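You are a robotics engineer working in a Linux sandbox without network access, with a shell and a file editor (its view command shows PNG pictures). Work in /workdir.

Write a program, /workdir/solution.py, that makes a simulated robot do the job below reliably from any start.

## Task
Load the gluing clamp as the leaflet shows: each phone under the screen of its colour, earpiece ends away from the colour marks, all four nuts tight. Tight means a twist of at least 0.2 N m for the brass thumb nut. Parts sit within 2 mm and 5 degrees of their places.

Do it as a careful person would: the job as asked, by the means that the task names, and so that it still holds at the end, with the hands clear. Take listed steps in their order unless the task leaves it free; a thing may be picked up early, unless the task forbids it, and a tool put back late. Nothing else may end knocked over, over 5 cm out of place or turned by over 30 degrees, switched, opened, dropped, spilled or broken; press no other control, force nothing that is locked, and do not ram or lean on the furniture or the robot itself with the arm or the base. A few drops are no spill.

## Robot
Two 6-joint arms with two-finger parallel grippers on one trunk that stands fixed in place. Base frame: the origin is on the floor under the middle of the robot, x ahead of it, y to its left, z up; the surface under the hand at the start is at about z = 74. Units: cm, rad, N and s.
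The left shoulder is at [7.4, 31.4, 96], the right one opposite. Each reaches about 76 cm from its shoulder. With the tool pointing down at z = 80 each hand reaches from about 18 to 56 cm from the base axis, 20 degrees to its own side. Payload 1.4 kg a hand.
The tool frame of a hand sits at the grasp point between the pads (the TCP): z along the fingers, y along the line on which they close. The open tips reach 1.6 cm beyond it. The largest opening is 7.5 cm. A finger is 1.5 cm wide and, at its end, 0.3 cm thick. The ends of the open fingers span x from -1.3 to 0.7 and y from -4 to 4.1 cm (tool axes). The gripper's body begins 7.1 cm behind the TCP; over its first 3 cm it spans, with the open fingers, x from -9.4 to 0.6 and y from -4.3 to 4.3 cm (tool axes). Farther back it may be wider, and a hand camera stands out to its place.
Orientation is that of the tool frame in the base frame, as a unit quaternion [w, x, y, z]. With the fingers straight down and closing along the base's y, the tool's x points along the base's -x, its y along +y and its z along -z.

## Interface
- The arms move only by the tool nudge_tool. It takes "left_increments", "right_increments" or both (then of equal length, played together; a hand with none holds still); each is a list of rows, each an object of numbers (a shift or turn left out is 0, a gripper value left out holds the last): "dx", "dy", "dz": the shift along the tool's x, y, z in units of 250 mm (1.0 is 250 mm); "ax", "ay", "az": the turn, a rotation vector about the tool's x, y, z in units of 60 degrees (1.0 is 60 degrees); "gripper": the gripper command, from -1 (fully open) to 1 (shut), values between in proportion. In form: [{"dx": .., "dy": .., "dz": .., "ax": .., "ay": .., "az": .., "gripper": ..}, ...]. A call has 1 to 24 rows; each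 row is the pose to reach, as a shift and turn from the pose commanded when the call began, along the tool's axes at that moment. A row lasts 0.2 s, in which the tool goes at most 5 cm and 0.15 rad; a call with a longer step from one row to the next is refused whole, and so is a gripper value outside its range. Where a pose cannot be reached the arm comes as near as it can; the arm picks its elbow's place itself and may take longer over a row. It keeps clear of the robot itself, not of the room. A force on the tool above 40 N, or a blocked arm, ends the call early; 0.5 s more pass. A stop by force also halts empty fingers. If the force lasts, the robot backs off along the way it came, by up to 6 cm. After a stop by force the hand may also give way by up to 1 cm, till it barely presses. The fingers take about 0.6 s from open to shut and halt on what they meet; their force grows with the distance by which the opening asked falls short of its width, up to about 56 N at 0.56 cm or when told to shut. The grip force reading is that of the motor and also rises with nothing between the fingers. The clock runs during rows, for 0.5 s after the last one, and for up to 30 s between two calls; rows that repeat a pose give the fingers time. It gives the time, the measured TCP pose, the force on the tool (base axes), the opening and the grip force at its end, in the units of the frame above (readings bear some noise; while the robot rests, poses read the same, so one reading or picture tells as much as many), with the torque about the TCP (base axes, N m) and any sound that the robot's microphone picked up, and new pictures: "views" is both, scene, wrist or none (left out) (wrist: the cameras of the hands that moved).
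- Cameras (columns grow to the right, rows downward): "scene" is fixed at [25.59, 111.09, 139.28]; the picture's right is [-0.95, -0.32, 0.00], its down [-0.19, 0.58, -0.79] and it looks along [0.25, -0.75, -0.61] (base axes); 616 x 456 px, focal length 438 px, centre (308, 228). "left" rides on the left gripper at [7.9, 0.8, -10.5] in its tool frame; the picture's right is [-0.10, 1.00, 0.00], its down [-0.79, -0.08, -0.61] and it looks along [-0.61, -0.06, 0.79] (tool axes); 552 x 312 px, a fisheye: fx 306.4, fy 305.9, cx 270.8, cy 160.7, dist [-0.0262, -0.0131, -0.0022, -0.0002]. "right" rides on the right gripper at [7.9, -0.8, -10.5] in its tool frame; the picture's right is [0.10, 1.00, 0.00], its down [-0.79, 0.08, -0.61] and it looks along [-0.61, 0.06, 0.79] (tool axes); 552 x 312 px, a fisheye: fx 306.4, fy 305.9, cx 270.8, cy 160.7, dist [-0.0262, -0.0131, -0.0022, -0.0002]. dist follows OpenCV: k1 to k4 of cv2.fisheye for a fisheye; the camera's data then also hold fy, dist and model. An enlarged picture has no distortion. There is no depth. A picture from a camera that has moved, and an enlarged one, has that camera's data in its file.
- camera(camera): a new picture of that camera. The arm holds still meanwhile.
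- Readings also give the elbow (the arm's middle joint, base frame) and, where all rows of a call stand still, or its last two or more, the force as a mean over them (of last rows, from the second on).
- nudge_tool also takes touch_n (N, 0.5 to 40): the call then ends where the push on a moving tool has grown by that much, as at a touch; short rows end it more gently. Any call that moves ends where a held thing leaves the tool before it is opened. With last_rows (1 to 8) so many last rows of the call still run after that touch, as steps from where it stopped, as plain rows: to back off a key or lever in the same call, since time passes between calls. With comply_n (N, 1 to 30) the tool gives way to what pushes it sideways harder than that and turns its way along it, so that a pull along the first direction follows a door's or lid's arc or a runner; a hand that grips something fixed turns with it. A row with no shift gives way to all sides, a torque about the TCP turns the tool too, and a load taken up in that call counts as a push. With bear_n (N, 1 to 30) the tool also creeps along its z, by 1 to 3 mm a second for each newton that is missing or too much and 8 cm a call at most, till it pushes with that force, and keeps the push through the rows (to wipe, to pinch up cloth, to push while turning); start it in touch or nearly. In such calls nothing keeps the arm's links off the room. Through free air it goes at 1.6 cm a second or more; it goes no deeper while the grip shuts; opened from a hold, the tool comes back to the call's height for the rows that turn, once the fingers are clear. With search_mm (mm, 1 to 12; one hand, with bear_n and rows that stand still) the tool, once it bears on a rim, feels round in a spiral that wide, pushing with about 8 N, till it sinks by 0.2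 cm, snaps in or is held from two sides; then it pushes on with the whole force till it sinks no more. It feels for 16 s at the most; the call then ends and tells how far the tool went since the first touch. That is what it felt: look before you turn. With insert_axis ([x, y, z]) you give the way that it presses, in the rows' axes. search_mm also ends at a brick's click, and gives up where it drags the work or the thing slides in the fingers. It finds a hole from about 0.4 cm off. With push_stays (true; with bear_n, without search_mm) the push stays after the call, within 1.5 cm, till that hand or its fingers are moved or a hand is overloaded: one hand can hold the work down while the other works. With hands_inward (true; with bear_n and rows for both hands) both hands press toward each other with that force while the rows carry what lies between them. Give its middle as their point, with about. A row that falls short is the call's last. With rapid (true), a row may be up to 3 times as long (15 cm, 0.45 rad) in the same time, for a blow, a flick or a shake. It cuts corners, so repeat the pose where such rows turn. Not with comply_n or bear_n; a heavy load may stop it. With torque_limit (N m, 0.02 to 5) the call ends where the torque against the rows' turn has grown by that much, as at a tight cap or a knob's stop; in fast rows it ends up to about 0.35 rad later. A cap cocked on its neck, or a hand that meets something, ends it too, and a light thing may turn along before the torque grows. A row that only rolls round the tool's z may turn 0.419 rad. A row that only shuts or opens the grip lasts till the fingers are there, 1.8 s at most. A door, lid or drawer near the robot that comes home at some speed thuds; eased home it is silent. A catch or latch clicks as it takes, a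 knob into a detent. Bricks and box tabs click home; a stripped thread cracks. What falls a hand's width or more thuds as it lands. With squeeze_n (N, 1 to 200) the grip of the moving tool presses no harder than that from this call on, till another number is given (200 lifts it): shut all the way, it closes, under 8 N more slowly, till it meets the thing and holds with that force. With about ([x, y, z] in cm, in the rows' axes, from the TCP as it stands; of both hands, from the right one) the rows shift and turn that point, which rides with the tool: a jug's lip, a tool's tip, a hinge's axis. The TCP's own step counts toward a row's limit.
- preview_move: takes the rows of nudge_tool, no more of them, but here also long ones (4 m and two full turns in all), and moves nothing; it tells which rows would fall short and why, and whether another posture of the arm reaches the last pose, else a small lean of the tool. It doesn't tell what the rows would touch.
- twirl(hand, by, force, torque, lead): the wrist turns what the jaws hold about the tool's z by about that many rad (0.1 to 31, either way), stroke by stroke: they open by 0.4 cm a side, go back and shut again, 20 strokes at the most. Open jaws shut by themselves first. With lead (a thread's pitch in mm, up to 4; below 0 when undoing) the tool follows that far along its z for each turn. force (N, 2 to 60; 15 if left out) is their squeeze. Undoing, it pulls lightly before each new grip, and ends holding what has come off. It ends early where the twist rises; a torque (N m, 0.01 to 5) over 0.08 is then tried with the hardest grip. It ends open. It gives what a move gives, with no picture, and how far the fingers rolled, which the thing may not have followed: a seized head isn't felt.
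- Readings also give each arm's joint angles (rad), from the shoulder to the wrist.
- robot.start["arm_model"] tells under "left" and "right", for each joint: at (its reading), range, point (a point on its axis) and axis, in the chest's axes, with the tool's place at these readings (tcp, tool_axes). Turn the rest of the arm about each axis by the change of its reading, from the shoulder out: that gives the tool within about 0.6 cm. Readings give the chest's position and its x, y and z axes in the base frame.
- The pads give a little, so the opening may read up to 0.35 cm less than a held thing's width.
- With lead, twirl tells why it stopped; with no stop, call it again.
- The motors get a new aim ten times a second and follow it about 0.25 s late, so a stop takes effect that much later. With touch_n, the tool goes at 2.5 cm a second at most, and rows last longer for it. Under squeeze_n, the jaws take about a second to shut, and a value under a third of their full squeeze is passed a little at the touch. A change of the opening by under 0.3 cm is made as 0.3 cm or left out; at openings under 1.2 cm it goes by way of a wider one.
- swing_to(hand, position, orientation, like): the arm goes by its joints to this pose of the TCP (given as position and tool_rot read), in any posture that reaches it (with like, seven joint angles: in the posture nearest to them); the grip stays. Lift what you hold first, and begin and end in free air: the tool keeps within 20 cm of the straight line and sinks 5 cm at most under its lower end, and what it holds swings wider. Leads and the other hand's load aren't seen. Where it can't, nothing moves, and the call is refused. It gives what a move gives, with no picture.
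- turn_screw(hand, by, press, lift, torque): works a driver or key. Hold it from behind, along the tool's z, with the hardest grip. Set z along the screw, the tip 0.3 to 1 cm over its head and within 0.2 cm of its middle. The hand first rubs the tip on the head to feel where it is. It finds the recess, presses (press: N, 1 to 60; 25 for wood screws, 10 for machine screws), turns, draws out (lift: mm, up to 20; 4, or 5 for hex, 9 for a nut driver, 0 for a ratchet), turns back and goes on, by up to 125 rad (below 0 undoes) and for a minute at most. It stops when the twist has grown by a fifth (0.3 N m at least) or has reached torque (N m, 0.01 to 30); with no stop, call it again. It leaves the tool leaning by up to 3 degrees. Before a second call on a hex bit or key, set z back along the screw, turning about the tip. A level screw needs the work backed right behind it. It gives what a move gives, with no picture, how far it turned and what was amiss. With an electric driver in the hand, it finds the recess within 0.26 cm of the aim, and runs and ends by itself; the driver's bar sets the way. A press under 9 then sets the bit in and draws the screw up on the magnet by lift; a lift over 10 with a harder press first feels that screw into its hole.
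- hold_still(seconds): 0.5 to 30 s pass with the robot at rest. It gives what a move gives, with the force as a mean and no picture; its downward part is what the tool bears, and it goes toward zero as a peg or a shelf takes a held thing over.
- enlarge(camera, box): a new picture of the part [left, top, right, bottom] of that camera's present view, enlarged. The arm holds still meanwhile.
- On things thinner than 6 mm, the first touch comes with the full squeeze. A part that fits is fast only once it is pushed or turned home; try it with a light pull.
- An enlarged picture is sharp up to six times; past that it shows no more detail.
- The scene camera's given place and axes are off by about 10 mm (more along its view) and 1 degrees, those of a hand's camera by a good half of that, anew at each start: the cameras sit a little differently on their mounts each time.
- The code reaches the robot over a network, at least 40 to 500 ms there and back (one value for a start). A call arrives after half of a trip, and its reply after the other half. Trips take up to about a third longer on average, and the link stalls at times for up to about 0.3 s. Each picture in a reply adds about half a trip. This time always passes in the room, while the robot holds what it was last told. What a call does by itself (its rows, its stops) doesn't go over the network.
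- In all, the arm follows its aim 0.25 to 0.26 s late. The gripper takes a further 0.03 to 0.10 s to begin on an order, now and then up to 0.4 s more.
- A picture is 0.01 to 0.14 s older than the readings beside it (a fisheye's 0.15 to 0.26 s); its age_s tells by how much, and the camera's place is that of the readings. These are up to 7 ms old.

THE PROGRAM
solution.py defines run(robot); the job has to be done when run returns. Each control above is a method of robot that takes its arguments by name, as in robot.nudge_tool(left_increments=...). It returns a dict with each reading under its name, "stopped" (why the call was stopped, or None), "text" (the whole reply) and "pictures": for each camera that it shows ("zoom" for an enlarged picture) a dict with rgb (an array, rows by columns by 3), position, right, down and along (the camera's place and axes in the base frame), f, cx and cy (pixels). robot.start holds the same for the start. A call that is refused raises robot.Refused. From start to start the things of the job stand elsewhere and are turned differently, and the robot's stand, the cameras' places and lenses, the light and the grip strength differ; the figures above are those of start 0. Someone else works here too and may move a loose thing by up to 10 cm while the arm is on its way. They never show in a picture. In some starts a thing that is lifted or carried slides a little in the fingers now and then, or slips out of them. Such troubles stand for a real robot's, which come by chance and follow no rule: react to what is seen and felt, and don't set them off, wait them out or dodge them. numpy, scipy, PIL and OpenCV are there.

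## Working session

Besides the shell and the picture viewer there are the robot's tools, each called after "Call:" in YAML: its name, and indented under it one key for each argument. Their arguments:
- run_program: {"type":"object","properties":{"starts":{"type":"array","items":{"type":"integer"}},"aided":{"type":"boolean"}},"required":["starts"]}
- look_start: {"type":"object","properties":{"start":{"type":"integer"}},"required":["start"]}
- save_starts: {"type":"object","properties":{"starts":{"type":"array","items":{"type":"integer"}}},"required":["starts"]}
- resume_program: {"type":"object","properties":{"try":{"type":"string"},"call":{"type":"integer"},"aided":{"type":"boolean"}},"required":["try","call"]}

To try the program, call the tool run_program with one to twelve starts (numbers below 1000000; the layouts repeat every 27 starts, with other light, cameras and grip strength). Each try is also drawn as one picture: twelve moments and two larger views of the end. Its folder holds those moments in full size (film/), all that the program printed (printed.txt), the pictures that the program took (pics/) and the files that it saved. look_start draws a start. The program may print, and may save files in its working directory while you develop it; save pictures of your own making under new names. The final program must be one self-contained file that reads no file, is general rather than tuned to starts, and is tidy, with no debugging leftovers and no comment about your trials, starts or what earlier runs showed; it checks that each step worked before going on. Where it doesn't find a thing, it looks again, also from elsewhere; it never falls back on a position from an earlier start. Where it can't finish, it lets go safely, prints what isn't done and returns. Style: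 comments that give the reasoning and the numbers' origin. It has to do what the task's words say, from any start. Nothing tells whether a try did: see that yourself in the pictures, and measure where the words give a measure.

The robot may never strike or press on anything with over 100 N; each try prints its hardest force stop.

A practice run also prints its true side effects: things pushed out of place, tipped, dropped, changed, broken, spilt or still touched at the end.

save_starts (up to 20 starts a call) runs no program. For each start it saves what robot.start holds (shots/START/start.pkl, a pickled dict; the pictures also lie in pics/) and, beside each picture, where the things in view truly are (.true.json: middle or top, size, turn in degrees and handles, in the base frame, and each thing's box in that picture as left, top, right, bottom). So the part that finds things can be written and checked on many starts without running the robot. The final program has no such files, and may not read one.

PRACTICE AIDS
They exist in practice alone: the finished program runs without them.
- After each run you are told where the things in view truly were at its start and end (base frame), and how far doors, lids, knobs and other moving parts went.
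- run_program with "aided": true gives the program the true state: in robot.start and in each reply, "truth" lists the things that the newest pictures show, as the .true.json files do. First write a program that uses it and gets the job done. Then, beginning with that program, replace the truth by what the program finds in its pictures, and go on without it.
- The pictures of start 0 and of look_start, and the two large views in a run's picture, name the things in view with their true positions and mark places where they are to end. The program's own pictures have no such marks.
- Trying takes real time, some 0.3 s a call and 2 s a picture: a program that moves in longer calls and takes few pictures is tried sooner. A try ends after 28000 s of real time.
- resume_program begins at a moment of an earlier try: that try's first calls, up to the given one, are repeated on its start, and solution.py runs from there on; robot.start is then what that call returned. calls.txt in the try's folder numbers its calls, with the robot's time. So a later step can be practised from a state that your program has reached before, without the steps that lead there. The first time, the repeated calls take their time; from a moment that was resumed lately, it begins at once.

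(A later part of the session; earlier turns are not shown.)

```bash
cd /workdir && cat src/20_shapes.py src/30_vision.py
```

```text
# ---------------------------------------------------------------- the parts

class Shape:
    """What a thing looks like. Its origin is the middle of its top face, u runs along it, w up."""

    def __init__(self, name, half, thick, period=2 * np.pi):
        self.name, self.half, self.thick, self.period = name, np.array(half), thick, period
        self.kind = name.split()[-1]
        # Height of the top face over the table as laid out: the mat is 0.4 thick, a screen's stand 0.85.
        self.top = thick + (1.25 if self.kind == 'screen' else 0.4)
        self.solids, self.lines, self.patches = [], [], []
        a, b = half
        skin = circle(a, 16) if period == 0 else np.vstack([frame(a - 0.1, b - 0.1, 0.2, 0.5), grid(-a, a, -b, b, 1.0)])
        self.skin = np.c_[skin, np.zeros(len(skin))]

    def solid(self, vertices, tint=None, room=np.inf):
        """`room` is how far an edge is from the next one that it could be taken for."""
        self.solids.append(Solid(vertices, tint, room))

    def line(self, a, b, outward, tint, room=np.inf):
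        """A printed edge, with more of the tint on its inner side."""
        self.lines.append((np.array(a, float), np.array(b, float), np.array(outward, float), tint, room))

    def rectangle(self, u0, u1, v0, v1, tint, room=np.inf, trim=0.1, w=0.02):
        for u, out in ((u0, -1), (u1, 1)):
            self.line((u, v0 + trim, w), (u, v1 - trim, w), (out, 0, 0), tint, room)
        for v, out in ((v0, -1), (v1, 1)):
            self.line((u0 + trim, v, w), (u1 - trim, v, w), (0, out, 0), tint, room)

    def ring(self, centre, radius, tint, room=np.inf, w=0.0):
        for d in circle(1, 12):
            middle, side = np.r_[centre + radius * d, w], 0.24 * radius * np.array([-d[1], d[0], 0])
            self.line(middle - side, middle + side, (*d, 0), tint, room)

    def patch(self, colour, weight, points):
        """Points that show the colour class, or with a weight below 0 do not."""
        self.patches.append((colour, weight, np.c_[points, np.zeros(len(points))]))

    def edge_points(self, eye, step, blur):
        """Points along the edges that the eye sees, with direction, outward direction and tint."""
        edges = [(*line[:4], -1) for line in self.lines if line[4] > blur]
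        for i, solid in enumerate(self.solids):
            if solid.tint and solid.room > blur:
                edges += [(*edge, solid.tint, i) for edge in zip(*solid.outline(eye))]
        if self.kind in ('pad', 'platen', 'nut') and blur < 0.2:
            edges += [(*edge, 'any', 0) for edge in zip(*self.solids[0].creases(eye))]
        a, b, out, tint, owner = map(np.array, zip(*edges))
        count = np.floor(norm(b - a) / step + 0.7).astype(int)
        e = np.repeat(np.arange(len(a)), count)
        t = (np.arange(len(e)) - np.repeat(np.cumsum(count) - count, count) + 0.5) / count[e]
        points, keep = a[e] + t[:, None] * (b - a)[e], np.ones(len(e), bool)
        # An outline in front of another solid of the same thing has no contrast, so it goes too.
        far = np.where(owner[e] < 0, 0.985, 9.0)
        for i, solid in enumerate(self.solids):
            keep &= ~solid.hides(eye, points, 0.02, far) | (owner[e] == i)
        e = e[keep]
        return points[keep], unit(b - a)[e], out[e], tint[e]


# All sizes below are in cm and were measured in enlarged pictures of the parts.
COLOURS = ('white', 'gold', 'blue')
PHONE_HALF = {'white': (5.8, 2.8), 'gold': (6.2, 2.95), 'blue': (6.6, 3.1)}
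NEST_V = {'white': 8.4, 'gold': 0.0, 'blue': -8.4}
STUD_U, STUD_V, STUD_TOP = 3.6, 13.3, 5.1
FACE = 0.35  # tool x of the fingers' side that faces the camera; the tip ends 1.3 behind it
TIP = np.array([0.15, 0, 1.8])  # the point between the fingers that meets a table first, in the tool frame
RIM_TINT = {'white': 'light', 'gold': 'gold', 'blue': 'blue'}


def own_colour(shape, colour, points, weight):
    for other, cast in (('gold', 'warm'), ('blue', 'cool')):
        shape.patch(cast, weight if other == colour else -0.6 * weight, points)


def make_phone(colour):
    """u points to the earpiece end, which has the large board with the white chip."""
    a, b = PHONE_HALF[colour]
    shape = Shape(colour + ' phone', (a, b), 0.62)
    shape.solid(prism(rounded(a, b), -0.62, 0), RIM_TINT[colour], 0.25)
    lip = [(0, 0), (0.15, 0), (0.08, 0.22), (0, 0.22)]
    for su, sv in CORNERS:
        shape.solid([(su * (a - d), sv * (b - s), z) for d, z in lip for s in (0, 1.73)], RIM_TINT[colour], 0.12)
        shape.solid([(su * (a - s), sv * (b - d), z) for d, z in lip for s in (0, 1.73)], RIM_TINT[colour], 0.12)
    # The print scales with the phone: battery, flex strip, large board, small board and chip.
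    battery, strip, large, small, chip = np.array([
        (-0.694, 0.387, -0.370, 0.773), (-0.755, 0.425, -0.701, -0.479), (0.464, 0.869, -0.775, 0.774),
        (-0.888, -0.760, -0.739, 0.738), (0.539, 0.795, 0.087, 0.669)]) * (a, a, b, b)
    for box, tint in ((battery, 'dark'), (strip, 'gold'), (large, 'dark'), (small, 'dark'), (chip, 'light')):
        shape.rectangle(*box, tint)
    for inset, tint in ((0.242, 'dark'), (0.436, 'light')):
        shape.rectangle(inset - a, a - inset, inset - b, b - inset, tint, 0.19, 0.2)
    shape.patch('black', 1.0, grid(*battery, 0.3))
    shape.patch('black', -0.4, grid(*chip, 0.3))
    shape.patch('black', -0.3, grid(*strip, 0.3))
    shape.patch('black', -0.3, frame(a + 0.2, b + 0.2, 0.5, 0.3))
    shape.patch('gold', 1.0, grid(*strip, 0.3))
    shape.patch('gold', -1.0, grid(*battery, 0.3))
    own_colour(shape, colour, frame(a - 0.2, b - 0.2, 0.16, 0.3), 0.8)
    return shape


def make_screen(colour):
    """u points to the earpiece slot; the other end has the round button."""
    a, b = np.array(PHONE_HALF[colour]) - 0.2
    shape = Shape(colour + ' screen', (a, b), 0.3)
    shape.solid(prism(rounded(a, b), -0.3, 0), 'any', 0.27)
    display = (-0.7445 * a, 0.778 * a, -0.899 * b, 0.899 * b)
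    # The display lacks the bezel's colour; mere darkness would also fit the blue bezel's outer edge.
    shape.rectangle(*display, {'white': 'dark', 'gold': 'blue', 'blue': 'gold'}[colour])
    shape.rectangle(0.873 * a, 0.899 * a, -0.24 * b, 0.24 * b, 'dark', 0.3, 0.03)
    shape.ring((-0.879 * a, 0), 0.165 * b, 'any', 0.3, 0.02)
    bezel = np.vstack([grid(s * 0.8 * a, s * 0.98 * a, -0.95 * b, 0.95 * b, 0.3) for s in (-1, 1)])
    shape.patch('black', 1.0, grid(*display, 0.3))
    shape.patch('black', -0.7, bezel)
    shape.patch('black', -0.3, frame(a, b, 0.5, 0.3))
    own_colour(shape, colour, bezel, 0.7)
    shape.patch('mat', -0.5, bezel)
    return shape


def make_slab(name, a, b, thick, corner, colour, tint):
    shape = Shape(name, (a, b), thick, np.pi)
    shape.solid(prism(rounded(a, b, corner), -thick, 0), tint)
    shape.patch(colour, 0.5, grid(-a, a, -b, b, 0.3))
    shape.patch(colour, 0.5, frame(a - 0.8, b - 0.8, 0.6, 0.3))
    shape.patch(colour, -1.0, frame(a + 0.3, b + 0.3, 0.7, 0.3))
    return shape


def make_pad(width=5.2):
    """In a grip the foam narrows, along its whole length, to the fingers' opening."""
    return make_slab('pad', 5.6, width / 2, 0.8, 0.4, 'orange', 'orange')


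def make_bar():
    """It is 2.2 wide, but its rounded edges make it look 0.03 narrower."""
    shape = make_slab('bar', 14.5, 1.085, 1.0, 0.25, 'red', 'red')
    for end in (-1, 1):
        shape.ring((end * STUD_V, 0), 0.475, 'any', 0.4)
        shape.line((end * 14.5, -0.8, 0.02), (end * 14.5, 0.8, 0.02), (end, 0, 0), 'any')
        shape.patch('red', -0.3, grid(end * 14.9, end * 15.9, -1.1, 1.1, 0.3))
        shape.patch('red', 0.3, grid(end * 11.5, end * 14.3, -0.9, 0.9, 0.3))
    return shape


def make_nut():
    shape = Shape('nut', (1.3, 1.3), 1.4, 0)
    shape.solid(prism(circle(1.3), -0.9, 0), 'any')
    shape.solid(prism(circle(0.8), -1.4, -0.9))
    shape.ring((0, 0), 0.42, 'any', 0.4)
    shape.patch('brass', 1.0, np.vstack([circle(r) for r in (0.65, 0.9, 1.15)]))
    shape.patch('brass', -1.0, np.vstack([circle(r) for r in (2.0, 2.3)]))
    return shape


def make_bed():
    """u points away from the colour marks."""
    shape = Shape('bed', (8.25, 14.5), 1.4)
    shape.rectangle(-8.25, 8.25, -14.5, 14.5, 'steel', 0.6, 0.8, 0)
    stop = [(0, 0), (0.5, 0), (0.5, 0.4), (0.15, 0.4), (0, 0.25)]
    stops, around = [], []
    for colour, v in NEST_V.items():
        a, b = np.array(PHONE_HALF[colour]) + 0.04
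        for su, sv in CORNERS:
            shape.solid([(su * (a + d), v + sv * (b + s), z) for d, z in stop for s in (-1.3, 0.5)], 'dark')
            shape.solid([(su * (a + s), v + sv * (b + d), z) for d, z in stop for s in (-1.3, 0)], 'dark')
            stops += [(su * (a + 0.25), v + sv * (b - s)) for s in (-0.25, 0.2, 0.6, 1.0)]
            stops += [(su * (a - s), v + sv * (b + 0.25)) for s in (0.2, 0.6, 1.0)]
            around += [(su * (a + 0.3), v + sv * (b - 2.0)), (su * (a - 2.1), v + sv * (b + 0.7))]
        shape.rectangle(-8.1, -7.5, v - 1.4, v + 1.4, RIM_TINT[colour], trim=0.05, w=0)
        if colour != 'white':
            shape.patch(colour, 0.3, grid(-8.0, -7.6, v - 1.2, v + 1.2, 0.3))
            shape.patch(colour, -0.3, grid(7.6, 8.0, v - 1.2, v + 1.2, 0.3))
    for su, sv in CORNERS:
        centre = (su * STUD_U, sv * STUD_V)
        shape.solid(prism(circle(0.4, 24, centre), 0, STUD_TOP - 0.24)
                    + [(*p, STUD_TOP) for p in circle(0.23, 24, centre)], 'any')
        shape.skin = np.vstack([shape.skin] + [(*p, w) for p in circle(0.4, 8, centre) for w in (1, 2, 3, 4, STUD_TOP)])
    shape.skin = np.vstack([shape.skin, np.c_[stops, np.full(len(stops), 0.4)]])
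    shape.patch('dim', 1.0, stops)
    shape.patch('dim', -1.0, around)
    shape.patch('mat', -0.4, frame(7.0, 12.8, 1.0, 0.5))
    shape.patch('mat', 0.4, grid(-10.5, -9.0, -14, 14, 0.5))
    return shape


def make_fingers(opening):
    """Both fingers in the tool frame: bodies that hide and collide, and the outline of the tips."""
    shape = Shape('fingers', (0, 0), 0)
    for side in (-1, 1):
        def at(x, y, z):
            return np.array((FACE + x, side * (opening / 2 + y), z))
        near, outer, far = at(0, 0, 1.6), at(0, 0.283, 1.6), at(-1.29, -0.02, 1.45)
        for a, b, out in ((near, outer, (0, 0, 1)), (near, far, (0, -side, 0)),
                          (far, at(-3.9, 0.11, -1.5), (0, -side, 0)), (outer, at(0, 0.6, -0.2), (0, side, 0))):
            shape.line(a + 0.08 * (b - a), b - 0.08 * (b - a), out, 'dark')
    return shape


@lru_cache(64)
def finger_bodies(opening):
    tip = [(0, 0, 1.6), (0, 0.3, 1.6), (-1.3, 0, 1.5), (-1.3, 0.3, 1.5)]
    neck = [(0, 0, -0.5), (0, 0.7, -0.5), (-3.1, 0, -0.5), (-3.1, 0.5, -0.5)]
    root = [(0, 0, -7), (0, 3.3, -7), (-8.7, 0, -7), (-8.7, 1.5, -7)]
    bodies = [Solid([(FACE + x, side * (opening / 2 + y), z) for x, y, z in part])
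              for side in (-1, 1) for part in (tip + neck, neck + root)]
    return bodies + [Solid(prism([(x, y) for x in (0.6, -9.4) for y in (-4.6, 4.6)], -12, -6.3))]


def fingertips(opening):
    return [TIP + (x, side * (opening / 2 + 0.1), 0) for x in (0, -1.1) for side in (-1, 1)]


# The camera is a cube of 2.3 cm on a strut; 0.4 cm is added for its mount's play.
CAMERA_BODY = Solid([(x, y, z) for x, z in ((8.9, -9.3), (10.8, -11.7), (8.4, -13.6), (0, -13.6), (0, -11.5))
                     for y in (-2.4, 2.4)])
PHONE = {colour: make_phone(colour) for colour in COLOURS}
SCREEN = {colour: make_screen(colour) for colour in COLOURS}
PLATEN = make_slab('platen', 5.7, 2.75, 0.8, 0.27, 'black', 'black')
PAD, BAR, NUT, BED = make_pad(), make_bar(), make_nut(), make_bed()
STAND = Shape('stand', (4.35, 2.05), 0.85)  # 0.35 larger all round, as its place is known only from its screen's
COUNT = {**dict.fromkeys([*PHONE.values(), *SCREEN.values()], 1), PAD: 3, PLATEN: 3, BAR: 2, NUT: 4}


# ---------------------------------------------------------------- seeing

def luminance(c):
    return c @ np.array([0.3, 0.5, 0.2], np.float32)


# How much of a tint a colour has; an edge of that tint has more of it inside than outside.
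TINTS = {
    'dark': lambda c: -luminance(c),
    'light': luminance,
    'black': lambda c: 0.5 * c.min(-1) - 1.5 * c.max(-1),
    'blue': lambda c: c[..., 2] - c[..., 0],
    'gold': lambda c: c[..., 0] - c[..., 2],
    'red': lambda c: c[..., 0] - 1.5 * c[..., 1],
    'orange': lambda c: np.minimum(c[..., 0] - c[..., 1], 3 * (c[..., 1] - c[..., 2])),
    'steel': lambda c: 2 * (c[..., 2] - c[..., 1]) + 0.5 * np.minimum(c[..., 1] - c[..., 0], 0),
}


def mat_colour(pictures):
    """The mat is the greenest of the large, bright, pale areas; it serves as the white balance."""
    c = np.vstack([p.rgb[::3, ::3].reshape(-1, 3) for p in pictures]).astype(float) + 1
    c = c[(c[:, 1] > 80) & (c.min(1) > 0.65 * c.max(1))]
    green = c[:, 1] / c[:, ::2].max(1)
    low, high = np.percentile(green, (70, 95))
    return np.median(c[(green >= low) & (green <= high)], axis=0)


def colour_classes(rgb, mat):
    """Soft memberships, 0 to 1, by hue, saturation and brightness beside the mat's."""
    balanced = (rgb * (np.array([0.89, 1.0, 0.89]) / mat)).astype(np.float32)
    hue, sat, value = cv2.split(cv2.cvtColor(balanced, cv2.COLOR_RGB2HSV))

    def hues(low, high, soft=5):
        return ramp(np.abs(wrap(hue - (low + high) / 2, 360)), (high - low + soft) / 2, (high - low - soft) / 2)
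    lit = ramp(value, 0.12, 0.22)
    # Blur thins a phone's rim, but leaves it a cast of over 0.11 where it is gold or blue.
    cast = (balanced[..., 2] - balanced[..., 0]) / (balanced[..., 2] + balanced[..., 0] + 0.02)
    return {
        'warm': ramp(cast, -0.04, -0.1),
        'cool': ramp(cast, 0.05, 0.11),
        'black': ramp(value, 0.52, 0.34) * ramp(sat * value, 0.24, 0.14),
        'dim': ramp(value / cv2.blur(value, (21, 21)).clip(0.05), 0.9, 0.65),
        'mat': ramp(balanced[..., 1] / balanced[..., ::2].mean(2).clip(0.01), 1.04, 1.09) * ramp(sat, 0.45, 0.3) * lit,
        'red': hues(-25, 5) * ramp(sat, 0.2, 0.35) * lit,
        'orange': hues(6, 25) * ramp(sat, 0.4, 0.55) * lit,
        'gold': hues(21, 60) * ramp(sat, 0.22, 0.38) * lit,
        'blue': hues(195, 245) * ramp(sat, 0.35, 0.5) * lit,
        'brass': np.maximum(hues(30, 72) * ramp(sat, 0.25, 0.4) * lit, ramp(value, 1.35, 1.5)),
    }


class Sighting:
    """A fitted pose with its covariance, and the share and number of edge points that agree."""

    def __init__(self, T, spread, share=0.0, count=0):
        self.T, self.spread, self.share, self.count = T, spread, share, count
        self.colour = self.cover = self.merit = 0.0


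class Picture:
    """A hand camera's picture. T is the camera's pose; `hand` lists (solid, pose) in the way."""

    def __init__(self, data, T=np.eye(4), mat=None, hand=()):
        self.rgb, self.T, self.mat, self.hand = np.asarray(data['rgb']), T, mat, list(hand)
        self.f = np.array([data['f'], data.get('fy') or data['f']], float)
        self.centre = np.array([data['cx'], data['cy']], float)
        self.lens = np.r_[data['dist'][::-1], 1] if data.get('model') == 'fisheye' else None
        self.smooth = cv2.GaussianBlur(self.rgb.astype(np.float32), (0, 0), 0.7)

    def pixel(self, points):
        X = apply(inv(self.T), points)
        if self.lens is None:
            return X[..., :2] / np.maximum(X[..., 2:], 1e-3) * self.f + self.centre
        r = np.maximum(norm(X[..., :2]), 1e-9)
        angle = np.minimum(np.arctan2(r, X[..., 2]), 1.4)
        return X[..., :2] * (angle * np.polyval(self.lens, angle ** 2) / r)[..., None] * self.f + self.centre

    def ray(self, pixels):
        d = (pixels - self.centre) / self.f
        if self.lens is not None:
            angle = r = np.maximum(norm(d), 1e-9)
            for _ in range(10):
                angle = r / np.polyval(self.lens, angle ** 2)
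            d = d * (np.tan(angle) / r)[..., None]
        return unit(np.c_[d, np.ones(len(d))]) @ self.T[:3, :3].T

    def ground(self, pixel, z):
        eye, ray = self.T[:3, 3], self.ray(np.array([pixel], float))[0]
        return eye + ray * (z - eye[2]) / min(ray[2], -0.3)

    def colours(self, pixels):
        """Pixel i covers i to i + 1 in the cameras' data, hence the half."""
        at = (pixels - 0.5).astype(np.float32)
        return cv2.remap(self.smooth, at[..., 0], at[..., 1], cv2.INTER_CUBIC, borderMode=cv2.BORDER_REPLICATE)

    def shows(self, points, others=()):
        pixels = self.pixel(points)
        seen = (pixels > 3).all(1) & (pixels < np.array(self.rgb.shape[1::-1]) - 4).all(1)
        for bodies, margin in ((self.hand, 0.15), (others, 0.06)):
            for solid, T in bodies:
                back = inv(T)
                seen[seen] = ~solid.hides(apply(back, self.T[:3, 3]), apply(back, points[seen]), margin, 0.99)
        return seen

    def edges(self, shape, T, reach, others):
        """For each model edge point, the sight line to the best edge within `reach` rad across it."""
        eye = self.T[:3, 3]
        distance = norm(T[:3, 3] - eye)
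        step = np.clip(min(6 * distance / self.f[0], 0.1 * shape.half[0]), 0.08, 0.3)
        blur = distance * max(3 / self.f[0], 1.5 * reach)
        points, along, out, tint = shape.edge_points(apply(inv(T), eye), step, blur)
        seen = self.shows(apply(T, points), others)
        if seen.sum() < 8:
            return None
        points, along, out, tint = points[seen], along[seen], out[seen], tint[seen]
        X, d = apply(T, points), along @ T[:3, :3].T
        across = unit(np.cross(X - eye, d))
        across *= np.sign((across * (out @ T[:3, :3].T)).sum(1))[:, None]
        at = self.pixel(X)
        tangent = unit(self.pixel(X + 1e-3 * d) - at)
        normal = tangent[:, ::-1] * (-1, 1)
        gain = ((self.pixel(X + 1e-4 * norm(X - eye)[:, None] * across) - at) * normal).sum(1) / 1e-4
        normal *= np.sign(gain)[:, None]
        width = np.clip(reach * np.median(np.abs(gain)), 2, 45)
        offsets = np.arange(-int(width) - 3, int(width) + 4.0)
        profile = np.mean([self.colours((at + s * tangent)[:, None] + offsets[:, None] * normal[:, None])
                           for s in (-1.2, 0, 1.2)], axis=0)
        change = norm(profile[:, 2:] - profile[:, :-2])
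        contrast = change.copy()
        for name in set(tint) - {'any'}:
            amount = TINTS[name](profile[tint == name])
            contrast[tint == name] = amount[:, :-2] - amount[:, 2:]
        contrast, middle, offsets = contrast[:, 1:-1], change[:, 1:-1], offsets[2:-2]
        # An edge is a peak of colour change with the right sense, above the grain of 4 grey levels.
        peak = (middle >= change[:, :-2]) & (middle > change[:, 2:]) & (contrast > np.maximum(4, 0.2 * middle))
        merit = peak * np.sqrt(np.abs(contrast)) * np.exp(-0.5 * (offsets / width) ** 2)
        i, j = np.arange(len(at)), merit.argmax(1)
        a, b, c = change[i, j], change[i, j + 1], change[i, j + 2]
        offset = offsets[j] + np.clip(0.5 * (a - c) / np.minimum(a - 2 * b + c, -1e-6), -0.5, 0.5)
        weight = (merit[i, j] > 0) * np.clip(contrast[i, j] / 15, 0, 1)
        return points, along, self.ray(at + offset[:, None] * normal), np.abs(gain), weight

    def colour_score(self, shape, T, others):
        """Agreement of the patches with their colour classes, -1 to 1, and the share of them in view."""
        total, weights, cover = 0.0, 1e-9, []
        for colour, weight, points in shape.patches:
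            points = apply(T, points)
            seen = self.shows(points, others)
            cover.append(seen.mean())
            if seen.any() and colour != 'dim':
                member = colour_classes(self.colours(self.pixel(points[seen])[None]), self.mat)[colour]
                total += weight * seen.mean() * (2 * member.mean() - 1)
                weights += abs(weight) * seen.mean()
        return total / weights, np.mean(cover)

    def right_way_round(self, shape, T, others):
        """Above 0 where a screen's slot and button are at the ends where the pose has them, below 0 if swapped."""
        a, b = shape.half
        u, v = np.meshgrid(np.linspace(0.78 * a, 0.98 * a, 20), np.linspace(-0.6 * b, 0.6 * b, 45))
        slot = np.hypot(u - 0.886 * a, (np.abs(v) - 0.24 * b).clip(0))
        ring = np.hypot(u - 0.879 * a, v) - 0.15 * b
        score = 0.0
        for end in (-1, 1):
            points = apply(T, np.stack([end * u, v, 0 * u], -1))
            if self.shows(points.reshape(-1, 3), others).all():
                colours = self.colours(self.pixel(points))
                # The edges across the screen drop out with the median along them.
                ink = norm(colours - np.median(colours, axis=0)).astype(np.float32)
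                fits = [cv2.matchTemplate(ink, np.exp(-(d[2:-2, 2:-2] / 0.12) ** 2).astype(np.float32),
                                          cv2.TM_CCOEFF_NORMED).max() for d in (slot, ring)]
                score += end * (fits[0] - fits[1])
        return score

    def sight(self, shape, T, reach, trust, others=()):
        found = fit([self], shape, T, reach, trust, others)
        found.colour, found.cover = self.colour_score(shape, found.T, others)
        found.merit = (found.share + found.colour) / 2
        return found

    def polish(self, shape, seen, trust, others=()):
        """Parallel edges let a fit catch on the wrong ones, so a poor one is tried again from round about."""
        along = unit((seen.T - self.T)[:3, 3])
        for d in (0.4 * along, 0.25 * unit(np.cross(along, UP)), 0.2 * UP):
            for sense in (1, -1) if seen.share < 0.82 else ():
                other = self.sight(shape, shift(*sense * d) @ seen.T, 0.2, trust, others)
                seen = other if other.share > seen.share + 0.03 else seen
        return seen

    def candidates(self, shape, plane, radius, most, others=(), yaws=None):
        """Poses in a plane where the shape's colour patches match best, best first."""
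        cell, size = 0.3, norm(shape.half) + 1.7
        k, n = int(size / cell) + 1, int((radius + size) / cell) + 1
        axis = np.arange(-n, n + 1) * cell
        points = apply(plane, np.stack(np.meshgrid(axis, axis, 0), -1).reshape(-1, 3))
        seen = self.shows(points, others).reshape(len(axis), -1)
        classes = colour_classes(self.colours(self.pixel(points).reshape(len(axis), -1, 2)), self.mat)
        maps = {colour: ((2 * classes[colour] - 1) * seen).astype(np.float32) for colour, _, _ in shape.patches}
        if yaws is None:
            # Steps that move the far corner by about 0.6 cm.
            yaws = np.linspace(0, shape.period, int(shape.period * size / 0.7) + 1, endpoint=False)
        scores = np.zeros((len(yaws), 2 * (n - k) + 1, 2 * (n - k) + 1), np.float32)
        for score, yaw in zip(scores, yaws):
            kernels = {colour: np.zeros((2 * k + 1, 2 * k + 1), np.float32) for colour in maps}
            for colour, weight, spots in shape.patches:
                column, row = (np.round(apply(turn(z=yaw), spots)[:, :2] / cell).astype(int) + k).T
                np.add.at(kernels[colour], (row, column), weight / len(spots))
            for colour in maps:
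                score += cv2.matchTemplate(maps[colour], kernels[colour], cv2.TM_CCORR)
        best, which = scores.max(0) / sum(abs(w) for _, w, _ in shape.patches), scores.argmax(0)
        found = []
        while len(found) < most and best.max() > 0.3:
            row, column = map(int, np.unravel_index(best.argmax(), best.shape))
            found.append(plane @ flat(axis[column + k], axis[row + k], 0, yaws[which[row, column]]))
            cv2.circle(best, (column, row), int(min(2.5, 1.6 * shape.half.min()) / cell), -1, -1)
        return found


def fit(pictures, shape, T, reach, trust, others=()):
    """Moves the pose T till the shape's edges lie on those in the pictures.

    `reach` is how far off they may be at first, in cm. `trust` is the guess's spread: sideways and
    in height in cm, in slope and in heading in rad.
    """
    guess, prior = T, np.diag(np.repeat(trust, (2, 1, 2, 1)) ** -2.0)
    angle = reach / norm(T[:3, 3] - pictures[0].T[:3, 3])
    while True:
        found = [(p, p.edges(shape, T, angle, others)) for p in pictures]
        found = [(np.tile(p.T[:3, 3], (len(e[0]), 1)), *e) for p, e in found if e]
        if not found:
            return Sighting(guess, np.linalg.inv(prior))
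        eye, points, along, rays, gain, weight = map(np.concatenate, zip(*found))
        for i in range(6):
            X = apply(T, points)
            normal = unit(np.cross(rays, along @ T[:3, :3].T)) * (gain / norm(X - eye))[:, None]
            error = (normal * (X - eye)).sum(1)
            J = np.c_[normal, np.cross(X - T[:3, 3], normal)]
            # Points that disagree lose their say as the limit, in pixels, shrinks.
            limit = np.maximum(0.6 * 0.7 ** i * angle * gain, 0.6)
            w = weight / (1 + (error / limit) ** 2) ** 2 / (2 * limit) ** 2
            spread = np.linalg.inv(J.T @ (J * w[:, None]) + prior)
            T = moved(T, -spread @ (J.T @ (w * error) + prior @ gap(guess, T)))
        if angle < 0.005:
            good = (weight > 0) & (np.abs(error) < np.maximum(1.0, 0.025 * gain / norm(X - eye)))
            return Sighting(T, spread, good.mean(), good.sum())
        angle /= 2
```

```bash
cd /workdir && cat src/10_geom.py src/40_kin.py; cat tools/n.sh tools/lp.py tools/ov.py tmp/pics.py dev/wrap.py; grep -h "fingers " runs/02[5-9]_start*/notes.txt | grep -v TROUBLE | head -100
```

```text
"""Loads the gluing clamp in the leaflet's order: phones, screens, pads, platens, bars and thumb nuts.

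The arms are soft and their readings are off by degrees, while a nest leaves half a millimetre of play.
So the hand cameras fit edge models of the parts, and each part is landed by what one picture shows of
both the part and the bed. The left arm loads the bed; the right one hands over what lies too far off.
Lengths are in cm, angles in rad, and poses are 4 x 4 matrices.
"""
from contextlib import suppress
from functools import lru_cache

import cv2
import numpy as np
from scipy.optimize import least_squares
from scipy.spatial import ConvexHull
from scipy.spatial.transform import Rotation

DEG = np.pi / 180
UP = np.array([0.0, 0.0, 1.0])


# ---------------------------------------------------------------- geometry

def rot(vector):
    return cv2.Rodrigues(np.array(vector, float))[0]


def rotvec(R):
    return Rotation.from_matrix(R).as_rotvec()


def pose(p=(0, 0, 0), R=np.eye(3)):
    T = np.eye(4)
    T[:3, :3], T[:3, 3] = R, p
    return T


def shift(x=0.0, y=0.0, z=0.0):
    return pose((x, y, z))


def turn(x=0.0, y=0.0, z=0.0):
    return pose(R=rot((x, y, z)))


def flat(x, y, z, yaw=0.0):
    return pose((x, y, z), rot((0, 0, yaw)))


def lifted(T, height):
    return shift(z=height) @ T


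def inv(T):
    return pose(-T[:3, :3].T @ T[:3, 3], T[:3, :3].T)


def apply(T, points):
    return np.asarray(points, float) @ T[:3, :3].T + T[:3, 3]


def gap(A, B):
    """Shift and rotation vector that take pose A to pose B, in the axes both are given in."""
    return np.r_[B[:3, 3] - A[:3, 3], rotvec(B[:3, :3] @ A[:3, :3].T)]


def moved(T, d):
    return pose(T[:3, 3] + d[:3], rot(d[3:]) @ T[:3, :3])


def heading(T):
    return np.arctan2(T[1, 0], T[0, 0])


def slope(T):
    return np.arccos(np.clip(T[2, 2], -1, 1))


def wrap(angle, period=2 * np.pi):
    return (angle + period / 2) % period - period / 2


def norm(v):
    return np.linalg.norm(v, axis=-1)


def unit(v):
    return v / np.maximum(norm(v), 1e-12)[..., None]


def ramp(x, zero, one):
    return np.clip((x - zero) / (one - zero), 0, 1)


def grid(u0, u1, v0, v1, step):
    """Cell centres that fill a rectangle."""
    u, v = [np.linspace(a, b, 2 * max(1, round(abs(b - a) / step)) + 1)[1::2] for a, b in ((u0, u1), (v0, v1))]
    return np.stack(np.meshgrid(u, v), -1).reshape(-1, 2)


def frame(a, b, width, step):
    """Points in a band of that width outside the rectangle of half sides a and b."""
    sides = [grid(-a, a, b, b + width, step), grid(a, a + width, -b, b, step)]
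    return np.vstack(sides + [-s for s in sides])


def circle(radius, n=24, centre=(0, 0)):
    t = np.arange(n) * 2 * np.pi / n
    return radius * np.c_[np.cos(t), np.sin(t)] + centre


def prism(outline, z0, z1):
    return [(u, v, z) for u, v in outline for z in (z0, z1)]


CORNERS = [(su, sv) for su in (-1, 1) for sv in (-1, 1)]


def rounded(a, b, r=0.0):
    arc = np.linspace(0, np.pi / 2, 4 if r else 1)
    return [(su * (a - r + r * np.cos(t)), sv * (b - r + r * np.sin(t))) for su, sv in CORNERS for t in arc]


class Solid:
    """A convex body: it has an outline, and it hides what lies behind it."""

    def __init__(self, vertices, tint=None, room=np.inf):
        self.vertices, self.tint, self.room = np.array(vertices, float), tint, room
        hull = ConvexHull(self.vertices)
        self.faces = hull.equations
        self.planes = np.unique(self.faces.round(6), axis=0)
        self.edges = np.array([(tri[k - 1], tri[k - 2], f, other[k])
                               for f, (tri, other) in enumerate(zip(hull.simplices, hull.neighbors))
                               for k in range(3)
                               if other[k] > f and self.faces[f, :3] @ self.faces[other[k], :3] < 1 - 1e-6])

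    def outline(self, eye):
        """Ends and outward directions of the edges between faces turned to and from the eye."""
        front = self.faces[:, :3] @ eye + self.faces[:, 3] > 0
        a, b, f, g = self.edges[front[self.edges[:, 2]] != front[self.edges[:, 3]]].T
        return self.vertices[a], self.vertices[b], self.faces[f, :3] + self.faces[g, :3]

    def creases(self, eye):
        """The same for the square edges between two faces that are both turned to the eye."""
        front = self.faces[:, :3] @ eye + self.faces[:, 3] > 0.5
        f, g = self.edges[:, 2:].T
        a, b, f, g = self.edges[front[f] & front[g] & ((self.faces[f] * self.faces[g])[:, :3].sum(1) < 0.1)].T
        return self.vertices[a], self.vertices[b], self.faces[f, :3] - self.faces[g, :3]

    def hides(self, eye, points, margin, far=1.0):
        """Whether the sight lines to the points, up to `far` times their length, pass through."""
        start = self.planes[:, :3] @ eye + self.planes[:, 3] - margin
        rate = (points - eye) @ self.planes[:, :3].T
        t = -start / np.where(np.abs(rate) < 1e-9, 1e-9, rate)
        return np.where(rate < 0, t, 0).max(1).clip(0) < np.minimum(np.where(rate < 0, 99, t).min(1), far)

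    def clearance(self, points):
        """A lower bound of each point's distance; below 0 inside."""
        return (points @ self.planes[:, :3].T + self.planes[:, 3]).max(1)


# ---------------------------------------------------------------- the arms

def camera_pose(data):
    return pose(data['position'], rot(rotvec(np.array([data['right'], data['down'], data['along']]).T)))


class Chain:
    """An arm's kinematics: a swivel, three pitch joints in one plane, a wrist yaw and a roll."""

    def __init__(self, start, side):
        model = start['arm_model'][side]
        self.used = [i for i, axis in enumerate(model['axis']) if norm(np.array(axis)) > 0.5]
        # One arm counts its swivel, wrist yaw and roll the other way round.
        mirror = -np.sign(model['axis'][0][2])
        self.sense = np.array([mirror, 1, 1, 1, mirror, mirror])
        q, points = self.angles(model['at']), np.array(model['point'])[self.used] + start['chest position']
        self.low, self.high = np.sort([self.angles(end) for end in np.array(model['range']).T], axis=0)
        self.base = points[0] * (1, 1, 0)
        R = self.axes(q)
        # The wrist centre is where the roll axis meets that of the wrist yaw.
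        points[4] = points[5] + R[:, 2] * ((points[4] - points[5]) @ R[:, 2])
        plane = apply(turn(z=q[0]), points[1:5] - self.base) @ (1j, 0, 1)
        # In the arm's plane, as complex numbers (up + i outward), each link at pitch 0.
        self.shoulder, self.links = plane[0], np.diff(plane) / np.exp(1j * np.cumsum(q[1:4]))
        self.hand = (np.array(model['tcp']) + start['chest position'] - points[4]) @ R * (1, 0, 1)

    def angles(self, reading):
        middle = np.array([0, 0, 0, 0, np.pi / 2, 0])
        return middle + self.sense * (np.array(reading)[self.used] - middle)

    @staticmethod
    def axes(q):
        return rot((0, 0, -q[0])) @ rot((0, q[1:4].sum(), 0)) @ rot((np.pi / 2 - q[4], 0, 0)) @ rot((0, 0, -q[5]))

    def pivots(self, q):
        return self.shoulder + np.r_[0, np.cumsum(self.links * np.exp(1j * np.cumsum(q[1:4])))]

    def forward(self, q):
        wrist, R = self.pivots(q)[-1], self.axes(q)
        return pose(self.base + (wrist.imag * np.cos(q[0]), -wrist.imag * np.sin(q[0]), wrist.real) + R @ self.hand, R)

    def inverse(self, T):
        """The joint angles with the elbow up; too far a pose gives a straight elbow."""
        x, y, z = T[:3, 3] - T[:3, :3] @ self.hand - self.base
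        swivel = -np.arctan2(y, x)
        R = rot((0, 0, swivel)) @ T[:3, :3]
        pitch = np.pi + np.arctan2(-R[0, 2], -R[2, 2])
        yaw, roll = np.pi / 2 + np.arcsin(R[1, 2]), -np.arctan2(R[1, 0], R[1, 1])
        span = z + 1j * np.hypot(x, y) - self.shoulder - self.links[2] * np.exp(1j * pitch)
        a, b = np.abs(self.links[:2])
        bend = np.arccos(np.clip((abs(span) ** 2 - a * a - b * b) / (2 * a * b), -1, 1))
        elbow = bend - np.angle(self.links[1] / self.links[0])
        shoulder = np.angle(span / (self.links[0] + self.links[1] * np.exp(1j * elbow)))
        return np.array([swivel, shoulder, elbow, pitch - shoulder - elbow, yaw, roll])

    def jacobian(self, q):
        T = self.forward(q)
        return np.array([gap(T, self.forward(q + d)) for d in 1e-4 * np.eye(6)]).T / 1e-4
#!/bin/bash
# n.sh RUN [from to] : notes without the bulk
f=/workdir/runs/$1/notes.txt
if [ -z "$2" ]; then grep -E "PLAN|RELAY|RAKE|TROUBLE|END|Error|STROKE" $f | cut -c1-${W:-130}
else awk -v a=$2 -v b=$3 '/^\[[0-9]+ [0-9]+\]/{n=substr($1,2)+0} n>=a&&n<=b' $f | grep -vE "${X:-spot\?|pulse|CKPT| go (left|right)}" | cut -c1-${W:-150}; fi
"usage: lp.py run cols scale idx...  : montage of logged pictures -> tmp/a.png (idx 'all' or a:b)"
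import sys,pickle,numpy as np,cv2,glob
run,cols,sc=sys.argv[1],int(sys.argv[2]),float(sys.argv[3])
L=pickle.load(open(f'/workdir/runs/{run}/log.pkl','rb')); ims=[]; idx=[]
for a in sys.argv[4:]:
    idx+=list(range(len(L))) if a=='all' else list(range(int(a.split(':')[0]),min(len(L),int(a.split(':')[1])+1))) if ':' in a else [int(a)]
for i in idx:
    for k,p in L[i][3].items():
        im=p['rgb'] if 'rgb' in p else cv2.imdecode(p['png'],1)
        im=cv2.resize(np.asarray(im),None,fx=sc,fy=sc,interpolation=cv2.INTER_AREA if sc<1 else cv2.INTER_CUBIC).copy()
        cv2.putText(im,f'{i} {k}',(4,14),0,.5,(255,255,0),1); ims.append(im)
rows=[]
for r in range(0,len(ims),cols):
    R=ims[r:r+cols]; h=max(i.shape[0] for i in R)
    rows.append(np.hstack([np.pad(i,((0,h-i.shape[0]),(0,0),(0,0))) for i in R]))
w=max(r.shape[1] for r in rows)
cv2.imwrite('/workdir/tmp/a.png',np.vstack([np.pad(r,((0,0),(0,w-r.shape[1]),(0,0))) for r in rows])[...,::-1])
"usage: ov.py run cols scale idx|a:b ... : logged pictures with the fitted models -> tmp/a.png"
exec(open('/workdir/dev/common.py').read())
run,cols,sc=sys.argv[1],int(sys.argv[2]),float(sys.argv[3]); d=f'/workdir/runs/{run}/'
L=pickle.load(open(d+'log.pkl','rb')); S=pickle.load(open(d+'seen.pkl','rb')); ims=[]; idx=[]
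SH={s.name:s for s in [BED,*COUNT]}
for a in sys.argv[4:]:
    idx+=list(range(int(a.split(':')[0]),min(len(L),int(a.split(':')[1])+1))) if ':' in a else [int(a)]
for i in idx:
    for k,p in L[i][3].items():
        p['rgb']=cv2.imdecode(p['png'],1); mine=[s for s in S if s[0]==i]; pic=Picture(p)
        if mine: pic.hand=[(b,inv(mine[0][4])) for b in finger_bodies(mine[0][5])]
        im=pic.rgb.copy()
        for s in mine:
            others=[(SH[o[1]].solids[0],o[2]) for o in mine if o[1]!=s[1] and o[1]!='bed']
            e=pic.edges(SH[s[1]],s[2],.004,others)
            if e is None: continue
            P,al,rays,g,w=e; uv=pic.pixel(apply(s[2],P)); q=pic.pixel(rays*10)
            for a,b,ww in zip(uv,q,w): cv2.circle(im,tuple(int(v) for v in (a-.5)*16),12,(0,255,0) if ww>0 and norm(a-b)<1.2 else (255,0,255),-1,cv2.LINE_AA,4)
        im=cv2.resize(im,None,fx=sc,fy=sc,interpolation=cv2.INTER_AREA if sc<1 else cv2.INTER_CUBIC)
        cv2.putText(im,f'{i} '+' '.join('%s %d'%(s[1].split()[-1],100*s[3]) for s in mine),(4,14),0,.5,(255,255,0),1); ims.append(im)
sheet(ims,cols)
exec(open('tmp/ck.py').read())
from functools import lru_cache
@lru_cache(20)
def logs(run):
    L=pickle.load(open(f'runs/{run}/log.pkl','rb')); seen=pickle.load(open(f'runs/{run}/seen.pkl','rb'))
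    cks=sorted(int(f.split('_')[-1][:-4]) for f in glob.glob(f'runs/{run}/ck_*.pkl'))
    return L,seen,cks
@lru_cache(50)
def job(run,n): return load(f'runs/{run}/ck_{n}.pkl')
def state(run,n):
    cks=logs(run)[2]; return job(run,max([c for c in cks if c<=n] or cks[:1]))
def pic(run,n):
    L=logs(run)[0]; H=state(run,n)
    k,p=next(iter(L[n][3].items())); P=Picture(dict(p,rgb=cv2.imdecode(p['png'],1))); side=L[n][1]['camera']; arm=getattr(H,side)
    k=max(i for i in range(n) if side+'_joint angles' in L[i][2]); q0,o0=arm.q,arm.opening; arm.take(L[k][2])
    P.arm,P.q,P.opening,P.n=arm,arm.q,arm.opening,n; arm.q,arm.opening=q0,o0
    return arm.locate(P)


# ---- dev wrapper
import pickle, time, base64, zlib, sys, traceback, io
np.set_printoptions(suppress=True, precision=2, linewidth=220, floatmode='fixed')
LOG = None
NOTES = sys.stdout
RESUME = globals().get('RESUME')
STOP = None; MOST = 10
def note(*a):
    print('[%d %.0f]' % (LOG.n, LOG.t) if LOG else '', *[('%.2f' % x if isinstance(x, (float, np.floating)) else x) for x in a], file=NOTES, flush=True)
class Log:
    def __init__(s, robot):
        s.r = robot; s.L = []; s.start = robot.start; s.Refused = robot.Refused; s.n = 0; s.t = 0; s.seen = []; s.base = 0
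        s.add('start', {}, robot.start, 0)
    def add(s, n, k, r, dt):
        pics = {c: dict({a: b for a, b in p.items() if a != 'rgb'}, png=cv2.imencode('.jpg', np.asarray(p['rgb']), [1, 97, cv2.IMWRITE_JPEG_SAMPLING_FACTOR, 0x111111])[1]) for c, p in (r.get('pictures') or {}).items()}
        s.L.append((n, k, dict({a: b for a, b in r.items() if a not in ('pictures', 'text')}, real=dt), pics)); s.t = r.get('time_s', s.t)
    def __getattr__(s, n):
        if n.startswith('__'): raise AttributeError(n)
        f = getattr(s.r, n)
        def g(**k):
            t = time.time()
            try: r = f(**k)
            except s.Refused as e:
                note('REFUSED', n, e); s.n += 1; s.add(n, k, {}, 0); raise
            s.n += 1; s.add(n, k, r, time.time() - t); return r
        return g
    def save(s): pickle.dump(s.L, open('log.pkl', 'wb')); pickle.dump(s.seen, open('seen.pkl', 'wb'))
def shown(p, shape, seen): LOG.seen.append((p.n, shape.name, inv(p.T) @ seen.T, seen.share, inv(p.hand[0][1]) @ p.T, p.opening))
def all_shapes(): return {s.name: s for s in globals().values() if isinstance(s, Shape)} | {s.name: s for s in COUNT}
class Pk(pickle.Pickler):
    def persistent_id(s, o):
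        if isinstance(o, Shape): return ('shape', o.name)
        if isinstance(o, Log): return ('log', 0)
        if isinstance(o, type) and globals().get(o.__name__) is o and not o.__module__.startswith(('scipy', 'numpy')): return ('class', o.__name__)
        if isinstance(o, dict) and 'pictures' in o: return ('dict', {k: v for k, v in o.items() if k != 'pictures'})
class Unpk(pickle.Unpickler):
    def persistent_load(s, p): return all_shapes()[p[1]] if p[0] == 'shape' else LOG if p[0] == 'log' else globals()[p[1]] if p[0] == 'class' else p[1]
def ckpt(H, label=''):
    n = LOG.base + LOG.n
    with open('ck_%d.pkl' % n, 'wb') as f: Pk(f).dump((n, H.__dict__))
    note('CKPT', n, label)
def restore(cls):
    H = cls.__new__(cls); LOG.base, H.__dict__ = Unpk(io.BytesIO(zlib.decompress(base64.b64decode(RESUME)))).load(); return H
real_run = globals().get('run')
def run(robot):
    global LOG, NOTES
    NOTES = open('notes.txt', 'w')
    LOG = Log(robot); t = time.time(); c = time.process_time()
    try: (globals().get('experiment') or real_run)(LOG)
    except Exception as e: traceback.print_exc(file=NOTES); print('CRASH', repr(e))
    finally:
        note('END real %.0f cpu %.0f' % (time.time() - t, time.process_time() - c)); LOG.save()
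[15 27] fingers right 0.86 [-0.51  0.63  0.23 -0.00  0.00 -0.00]
[37 102] fingers left 0.92 [ 0.43  0.35  0.35  0.00  0.01 -0.00]
[13 22] fingers right 0.98 [ 0.39 -0.20  0.08 -0.00 -0.00  0.00]
[36 97] fingers left 0.91 [ 0.87  0.45 -1.09  0.00  0.00 -0.00]
[15 29] fingers right 0.92 [ 0.24  0.56 -0.10  0.01 -0.00 -0.01]
[37 110] fingers left 0.91 [ 0.55  0.22  0.48 -0.00  0.00  0.01]
[13 20] fingers right 0.94 [-0.80 -0.70  0.43 -0.00 -0.00  0.00]
[36 93] fingers left 0.93 [-0.46  0.01 -0.30 -0.00 -0.00  0.00]
[15 24] fingers right 0.96 [-0.54 -0.40 -0.21  0.01 -0.00 -0.01]
[37 95] fingers left 0.88 [ 0.12 -0.19  0.23 -0.00  0.00  0.00]
[13 20] fingers right 0.88 [-0.27  0.03  0.42 -0.00 -0.00  0.00]
[36 90] fingers left 0.86 [-0.48  0.09  0.06 -0.00 -0.00  0.00]
[15 22] fingers right 0.88 [ 0.38 -0.81 -0.36  0.00 -0.00 -0.00]
[37 95] fingers left 0.92 [-0.14 -0.33  0.38 -0.00 -0.00 -0.00]
[13 22] fingers right 0.96 [ 0.93  0.49 -0.16  0.00  0.01  0.00]
[36 98] fingers left 0.94 [ 0.62 -0.09 -0.72  0.01 -0.00 -0.01]
[13 22] fingers right 0.98 [-0.63  0.10  0.62  0.01 -0.00 -0.00]
[36 101] fingers left 0.95 [-0.22  0.20  0.71 -0.00  0.00  0.01]
[15 22] fingers right 0.95 [ 0.44  0.23 -0.42 -0.00 -0.00  0.00]
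[37 92] fingers left 0.92 [-0.41  0.33  0.76  0.00  0.00 -0.00]
[15 22] fingers right 0.96 [ 0.52  0.69 -0.51 -0.01 -0.00  0.00]
[37 96] fingers left 0.90 [ 0.93 -0.21 -0.40 -0.00  0.00  0.01]
[15 24] fingers right 0.92 [ 0.08  0.14 -0.43  0.00 -0.00  0.00]
[37 96] fingers left 0.86 [-0.52  0.66  0.60 -0.00  0.00  0.00]
[15 25] fingers right 0.95 [ 0.13  0.31  0.14  0.01 -0.00 -0.01]
[37 99] fingers left 0.92 [-0.04  0.30  0.24 -0.00 -0.00  0.01]
[13 22] fingers right 0.98 [ 0.39 -0.20  0.08 -0.00 -0.00  0.00]
[36 97] fingers left 0.91 [ 0.87  0.45 -1.09  0.00  0.00 -0.00]
[15 29] fingers right 0.93 [ 0.25  0.56 -0.10  0.01 -0.00 -0.01]
[37 110] fingers left 0.92 [ 0.55  0.22  0.48 -0.00  0.00  0.01]
[13 20] fingers right 0.93 [-0.80 -0.70  0.43 -0.00 -0.00  0.00]
[36 94] fingers left 0.93 [-0.46  0.01 -0.30 -0.00 -0.00  0.00]
[15 24] fingers right 0.96 [-0.54 -0.40 -0.21  0.01 -0.00 -0.01]
[37 96] fingers left 0.88 [ 0.12 -0.19  0.23 -0.00  0.00  0.00]
[13 20] fingers right 0.88 [-0.27  0.03  0.42 -0.00 -0.00  0.00]
[36 92] fingers left 0.86 [-0.48  0.09  0.06 -0.00 -0.00  0.00]
[15 22] fingers right 0.87 [ 0.38 -0.81 -0.36  0.00 -0.00 -0.00]
[37 96] fingers left 0.93 [-0.14 -0.33  0.38 -0.00 -0.00 -0.00]
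[13 22] fingers right 0.97 [ 0.93  0.49 -0.16  0.00  0.01  0.00]
[36 99] fingers left 0.94 [ 0.62 -0.09 -0.72  0.01 -0.00 -0.01]
[15 23] fingers right 0.95 [ 0.44  0.23 -0.42 -0.00 -0.00  0.00]
[37 93] fingers left 0.92 [-0.41  0.33  0.76  0.00  0.00 -0.00]
[13 21] fingers right 0.86 [ 0.04 -0.92  0.29 -0.00  0.01  0.01]
[36 98] fingers left 0.94 [-0.54  0.14  0.35  0.01 -0.00  0.00]
[15 22] fingers right 0.96 [ 0.52  0.69 -0.51 -0.01 -0.00  0.00]
[37 97] fingers left 0.90 [ 0.93 -0.21 -0.39 -0.00  0.00  0.01]
[15 24] fingers right 0.92 [ 0.07  0.14 -0.43 -0.00 -0.00  0.00]
[37 97] fingers left 0.85 [-0.52  0.66  0.60 -0.00  0.00  0.00]
[15 25] fingers right 0.95 [ 0.55 -0.34 -1.74 -0.00 -0.01 -0.00]
[37 93] fingers left 0.93 [ 0.11  0.03 -0.61  0.00 -0.01 -0.00]
[15 25] fingers right 0.92 [ 0.38 -0.17  0.13 -0.00  0.00  0.00]
[37 94] fingers left 0.90 [-0.24 -0.28  0.48 -0.00  0.00  0.00]
[15 28] fingers right 0.87 [-0.12 -0.56  0.85  0.00  0.00 -0.00]
[37 104] fingers left 0.94 [ 0.86 -0.11 -0.96  0.01 -0.00 -0.00]
[13 22] fingers right 0.94 [-0.35  0.19  0.59 -0.00  0.00  0.00]
[36 95] fingers left 0.96 [ 0.43 -0.05 -0.66  0.00  0.00 -0.00]
[15 23] fingers right 0.96 [ 0.29 -0.41 -0.09  0.00  0.00  0.00]
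[54 145] fingers left 0.95 [ 0.68 -0.27 -0.88  0.01  0.00 -0.00]
[13 19] fingers right 0.94 [ 0.34 -0.30 -0.51  0.00 -0.00 -0.00]
[36 86] fingers left 0.93 [-0.38  0.04  0.33 -0.00 -0.00  0.00]
[15 22] fingers right 0.94 [ 0.49  0.57 -0.10 -0.00  0.01 -0.00]
[37 93] fingers left 0.89 [ 0.54  0.76 -0.54  0.00  0.00  0.00]
[15 27] fingers right 0.91 [ 0.01  0.04 -0.33  0.01 -0.00 -0.01]
[37 98] fingers left 0.90 [-0.34 -0.16  1.32 -0.00  0.00 -0.00]
[13 19] fingers right 0.94 [ 0.32 -0.04  0.59 -0.00 -0.00  0.01]
[36 86] fingers left 0.93 [-0.32  0.08  0.39  0.00 -0.00  0.00]
[15 23] fingers right 0.95 [ 0.13  0.23 -0.01  0.01  0.00 -0.00]
[37 90] fingers left 0.89 [-0.21 -0.09 -0.35 -0.00 -0.00  0.00]
[13 22] fingers right 0.92 [0.63 0.42 0.39 0.00 0.01 0.00]
[36 94] fingers left 0.42 [ 1.19 -0.96 -0.09  0.00 -0.00  0.00]
[13 21] fingers right 0.90 [ 0.08 -0.19 -0.94 -0.00  0.00  0.00]
[36 90] fingers left 0.92 [-0.56 -0.25  0.69  0.01  0.00  0.00]
```

```bash
cd /workdir && cat tmp/ck.py dev/common.py; python3 tools/lp.py 029_start66 3 0.8 14:36
```

```text
exec(open('dev/common.py').read())
exec(open('dev/wrap.py').read())
def note(*a): print(*[('%.2f' % x if isinstance(x, (float, np.floating)) else x) for x in a])
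def shown(*a): pass
def load(path):
    H=Job.__new__(Job); n,H.__dict__=Unpk(open(path,'rb')).load()
    H.stands=[s if isinstance(s,Thing) else Thing(STAND,lifted(s,-.3)) for s in H.stands]
    for t in H.things: t.__dict__.setdefault('doubts',0)
    if H.bed and 'anchor' not in H.__dict__: H.anchor=flat(*H.bed.T[:2,3],H.level+BED.top,heading(H.bed.T))
    return H
MOST=3
import pickle,time,json,glob,sys
for f in sorted(glob.glob('/workdir/src/[1-9]*.py')): exec(compile(open(f).read(),f,'exec'))
np.set_printoptions(suppress=True,precision=3,linewidth=200)
def q2T(p,q): return pose(p,Rotation.from_quat([*q[1:],q[0]]).as_matrix())
def camT(d): return pose(d['position'],Rotation.from_matrix(np.array([d['right'],d['down'],d['along']],float).T).as_matrix())
def overlay(pic,items,scale=2,others=()):
    im=cv2.resize(pic.rgb,None,fx=scale,fy=scale,interpolation=cv2.INTER_CUBIC)
    for shape,T,*lab in items:
        e=pic.edges(shape,T,.004,others)
        if e is None: continue
        P,al,rays,g,w=e; uv=pic.pixel(apply(T,P)); q=pic.pixel(pic.T[:3,3]+rays*10)
        for a,b,ww in zip(uv,q,w):
            cv2.circle(im,tuple(int(v) for v in (a*scale-.5)*16),12,(0,255,0) if ww>0 and norm(a-b)<1.2 else (255,0,255),-1,cv2.LINE_AA,4)
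        if lab: cv2.putText(im,lab[0],tuple(int(v) for v in pic.pixel(T[:3,3])*scale-[25,0]),0,.45,(255,255,0),1,cv2.LINE_AA)
    return im
def sheet(ims,cols,out='/workdir/tmp/a.png'):
    rows=[]
    for r in range(0,len(ims),cols):
        R=ims[r:r+cols]; h=max(i.shape[0] for i in R); rows.append(np.hstack([np.pad(i,((0,h-i.shape[0]),(0,0),(0,0))) for i in R]))
    w=max(r.shape[1] for r in rows); cv2.imwrite(out,np.vstack([np.pad(r,((0,0),(0,w-r.shape[1]),(0,0))) for r in rows])[...,::-1])
```

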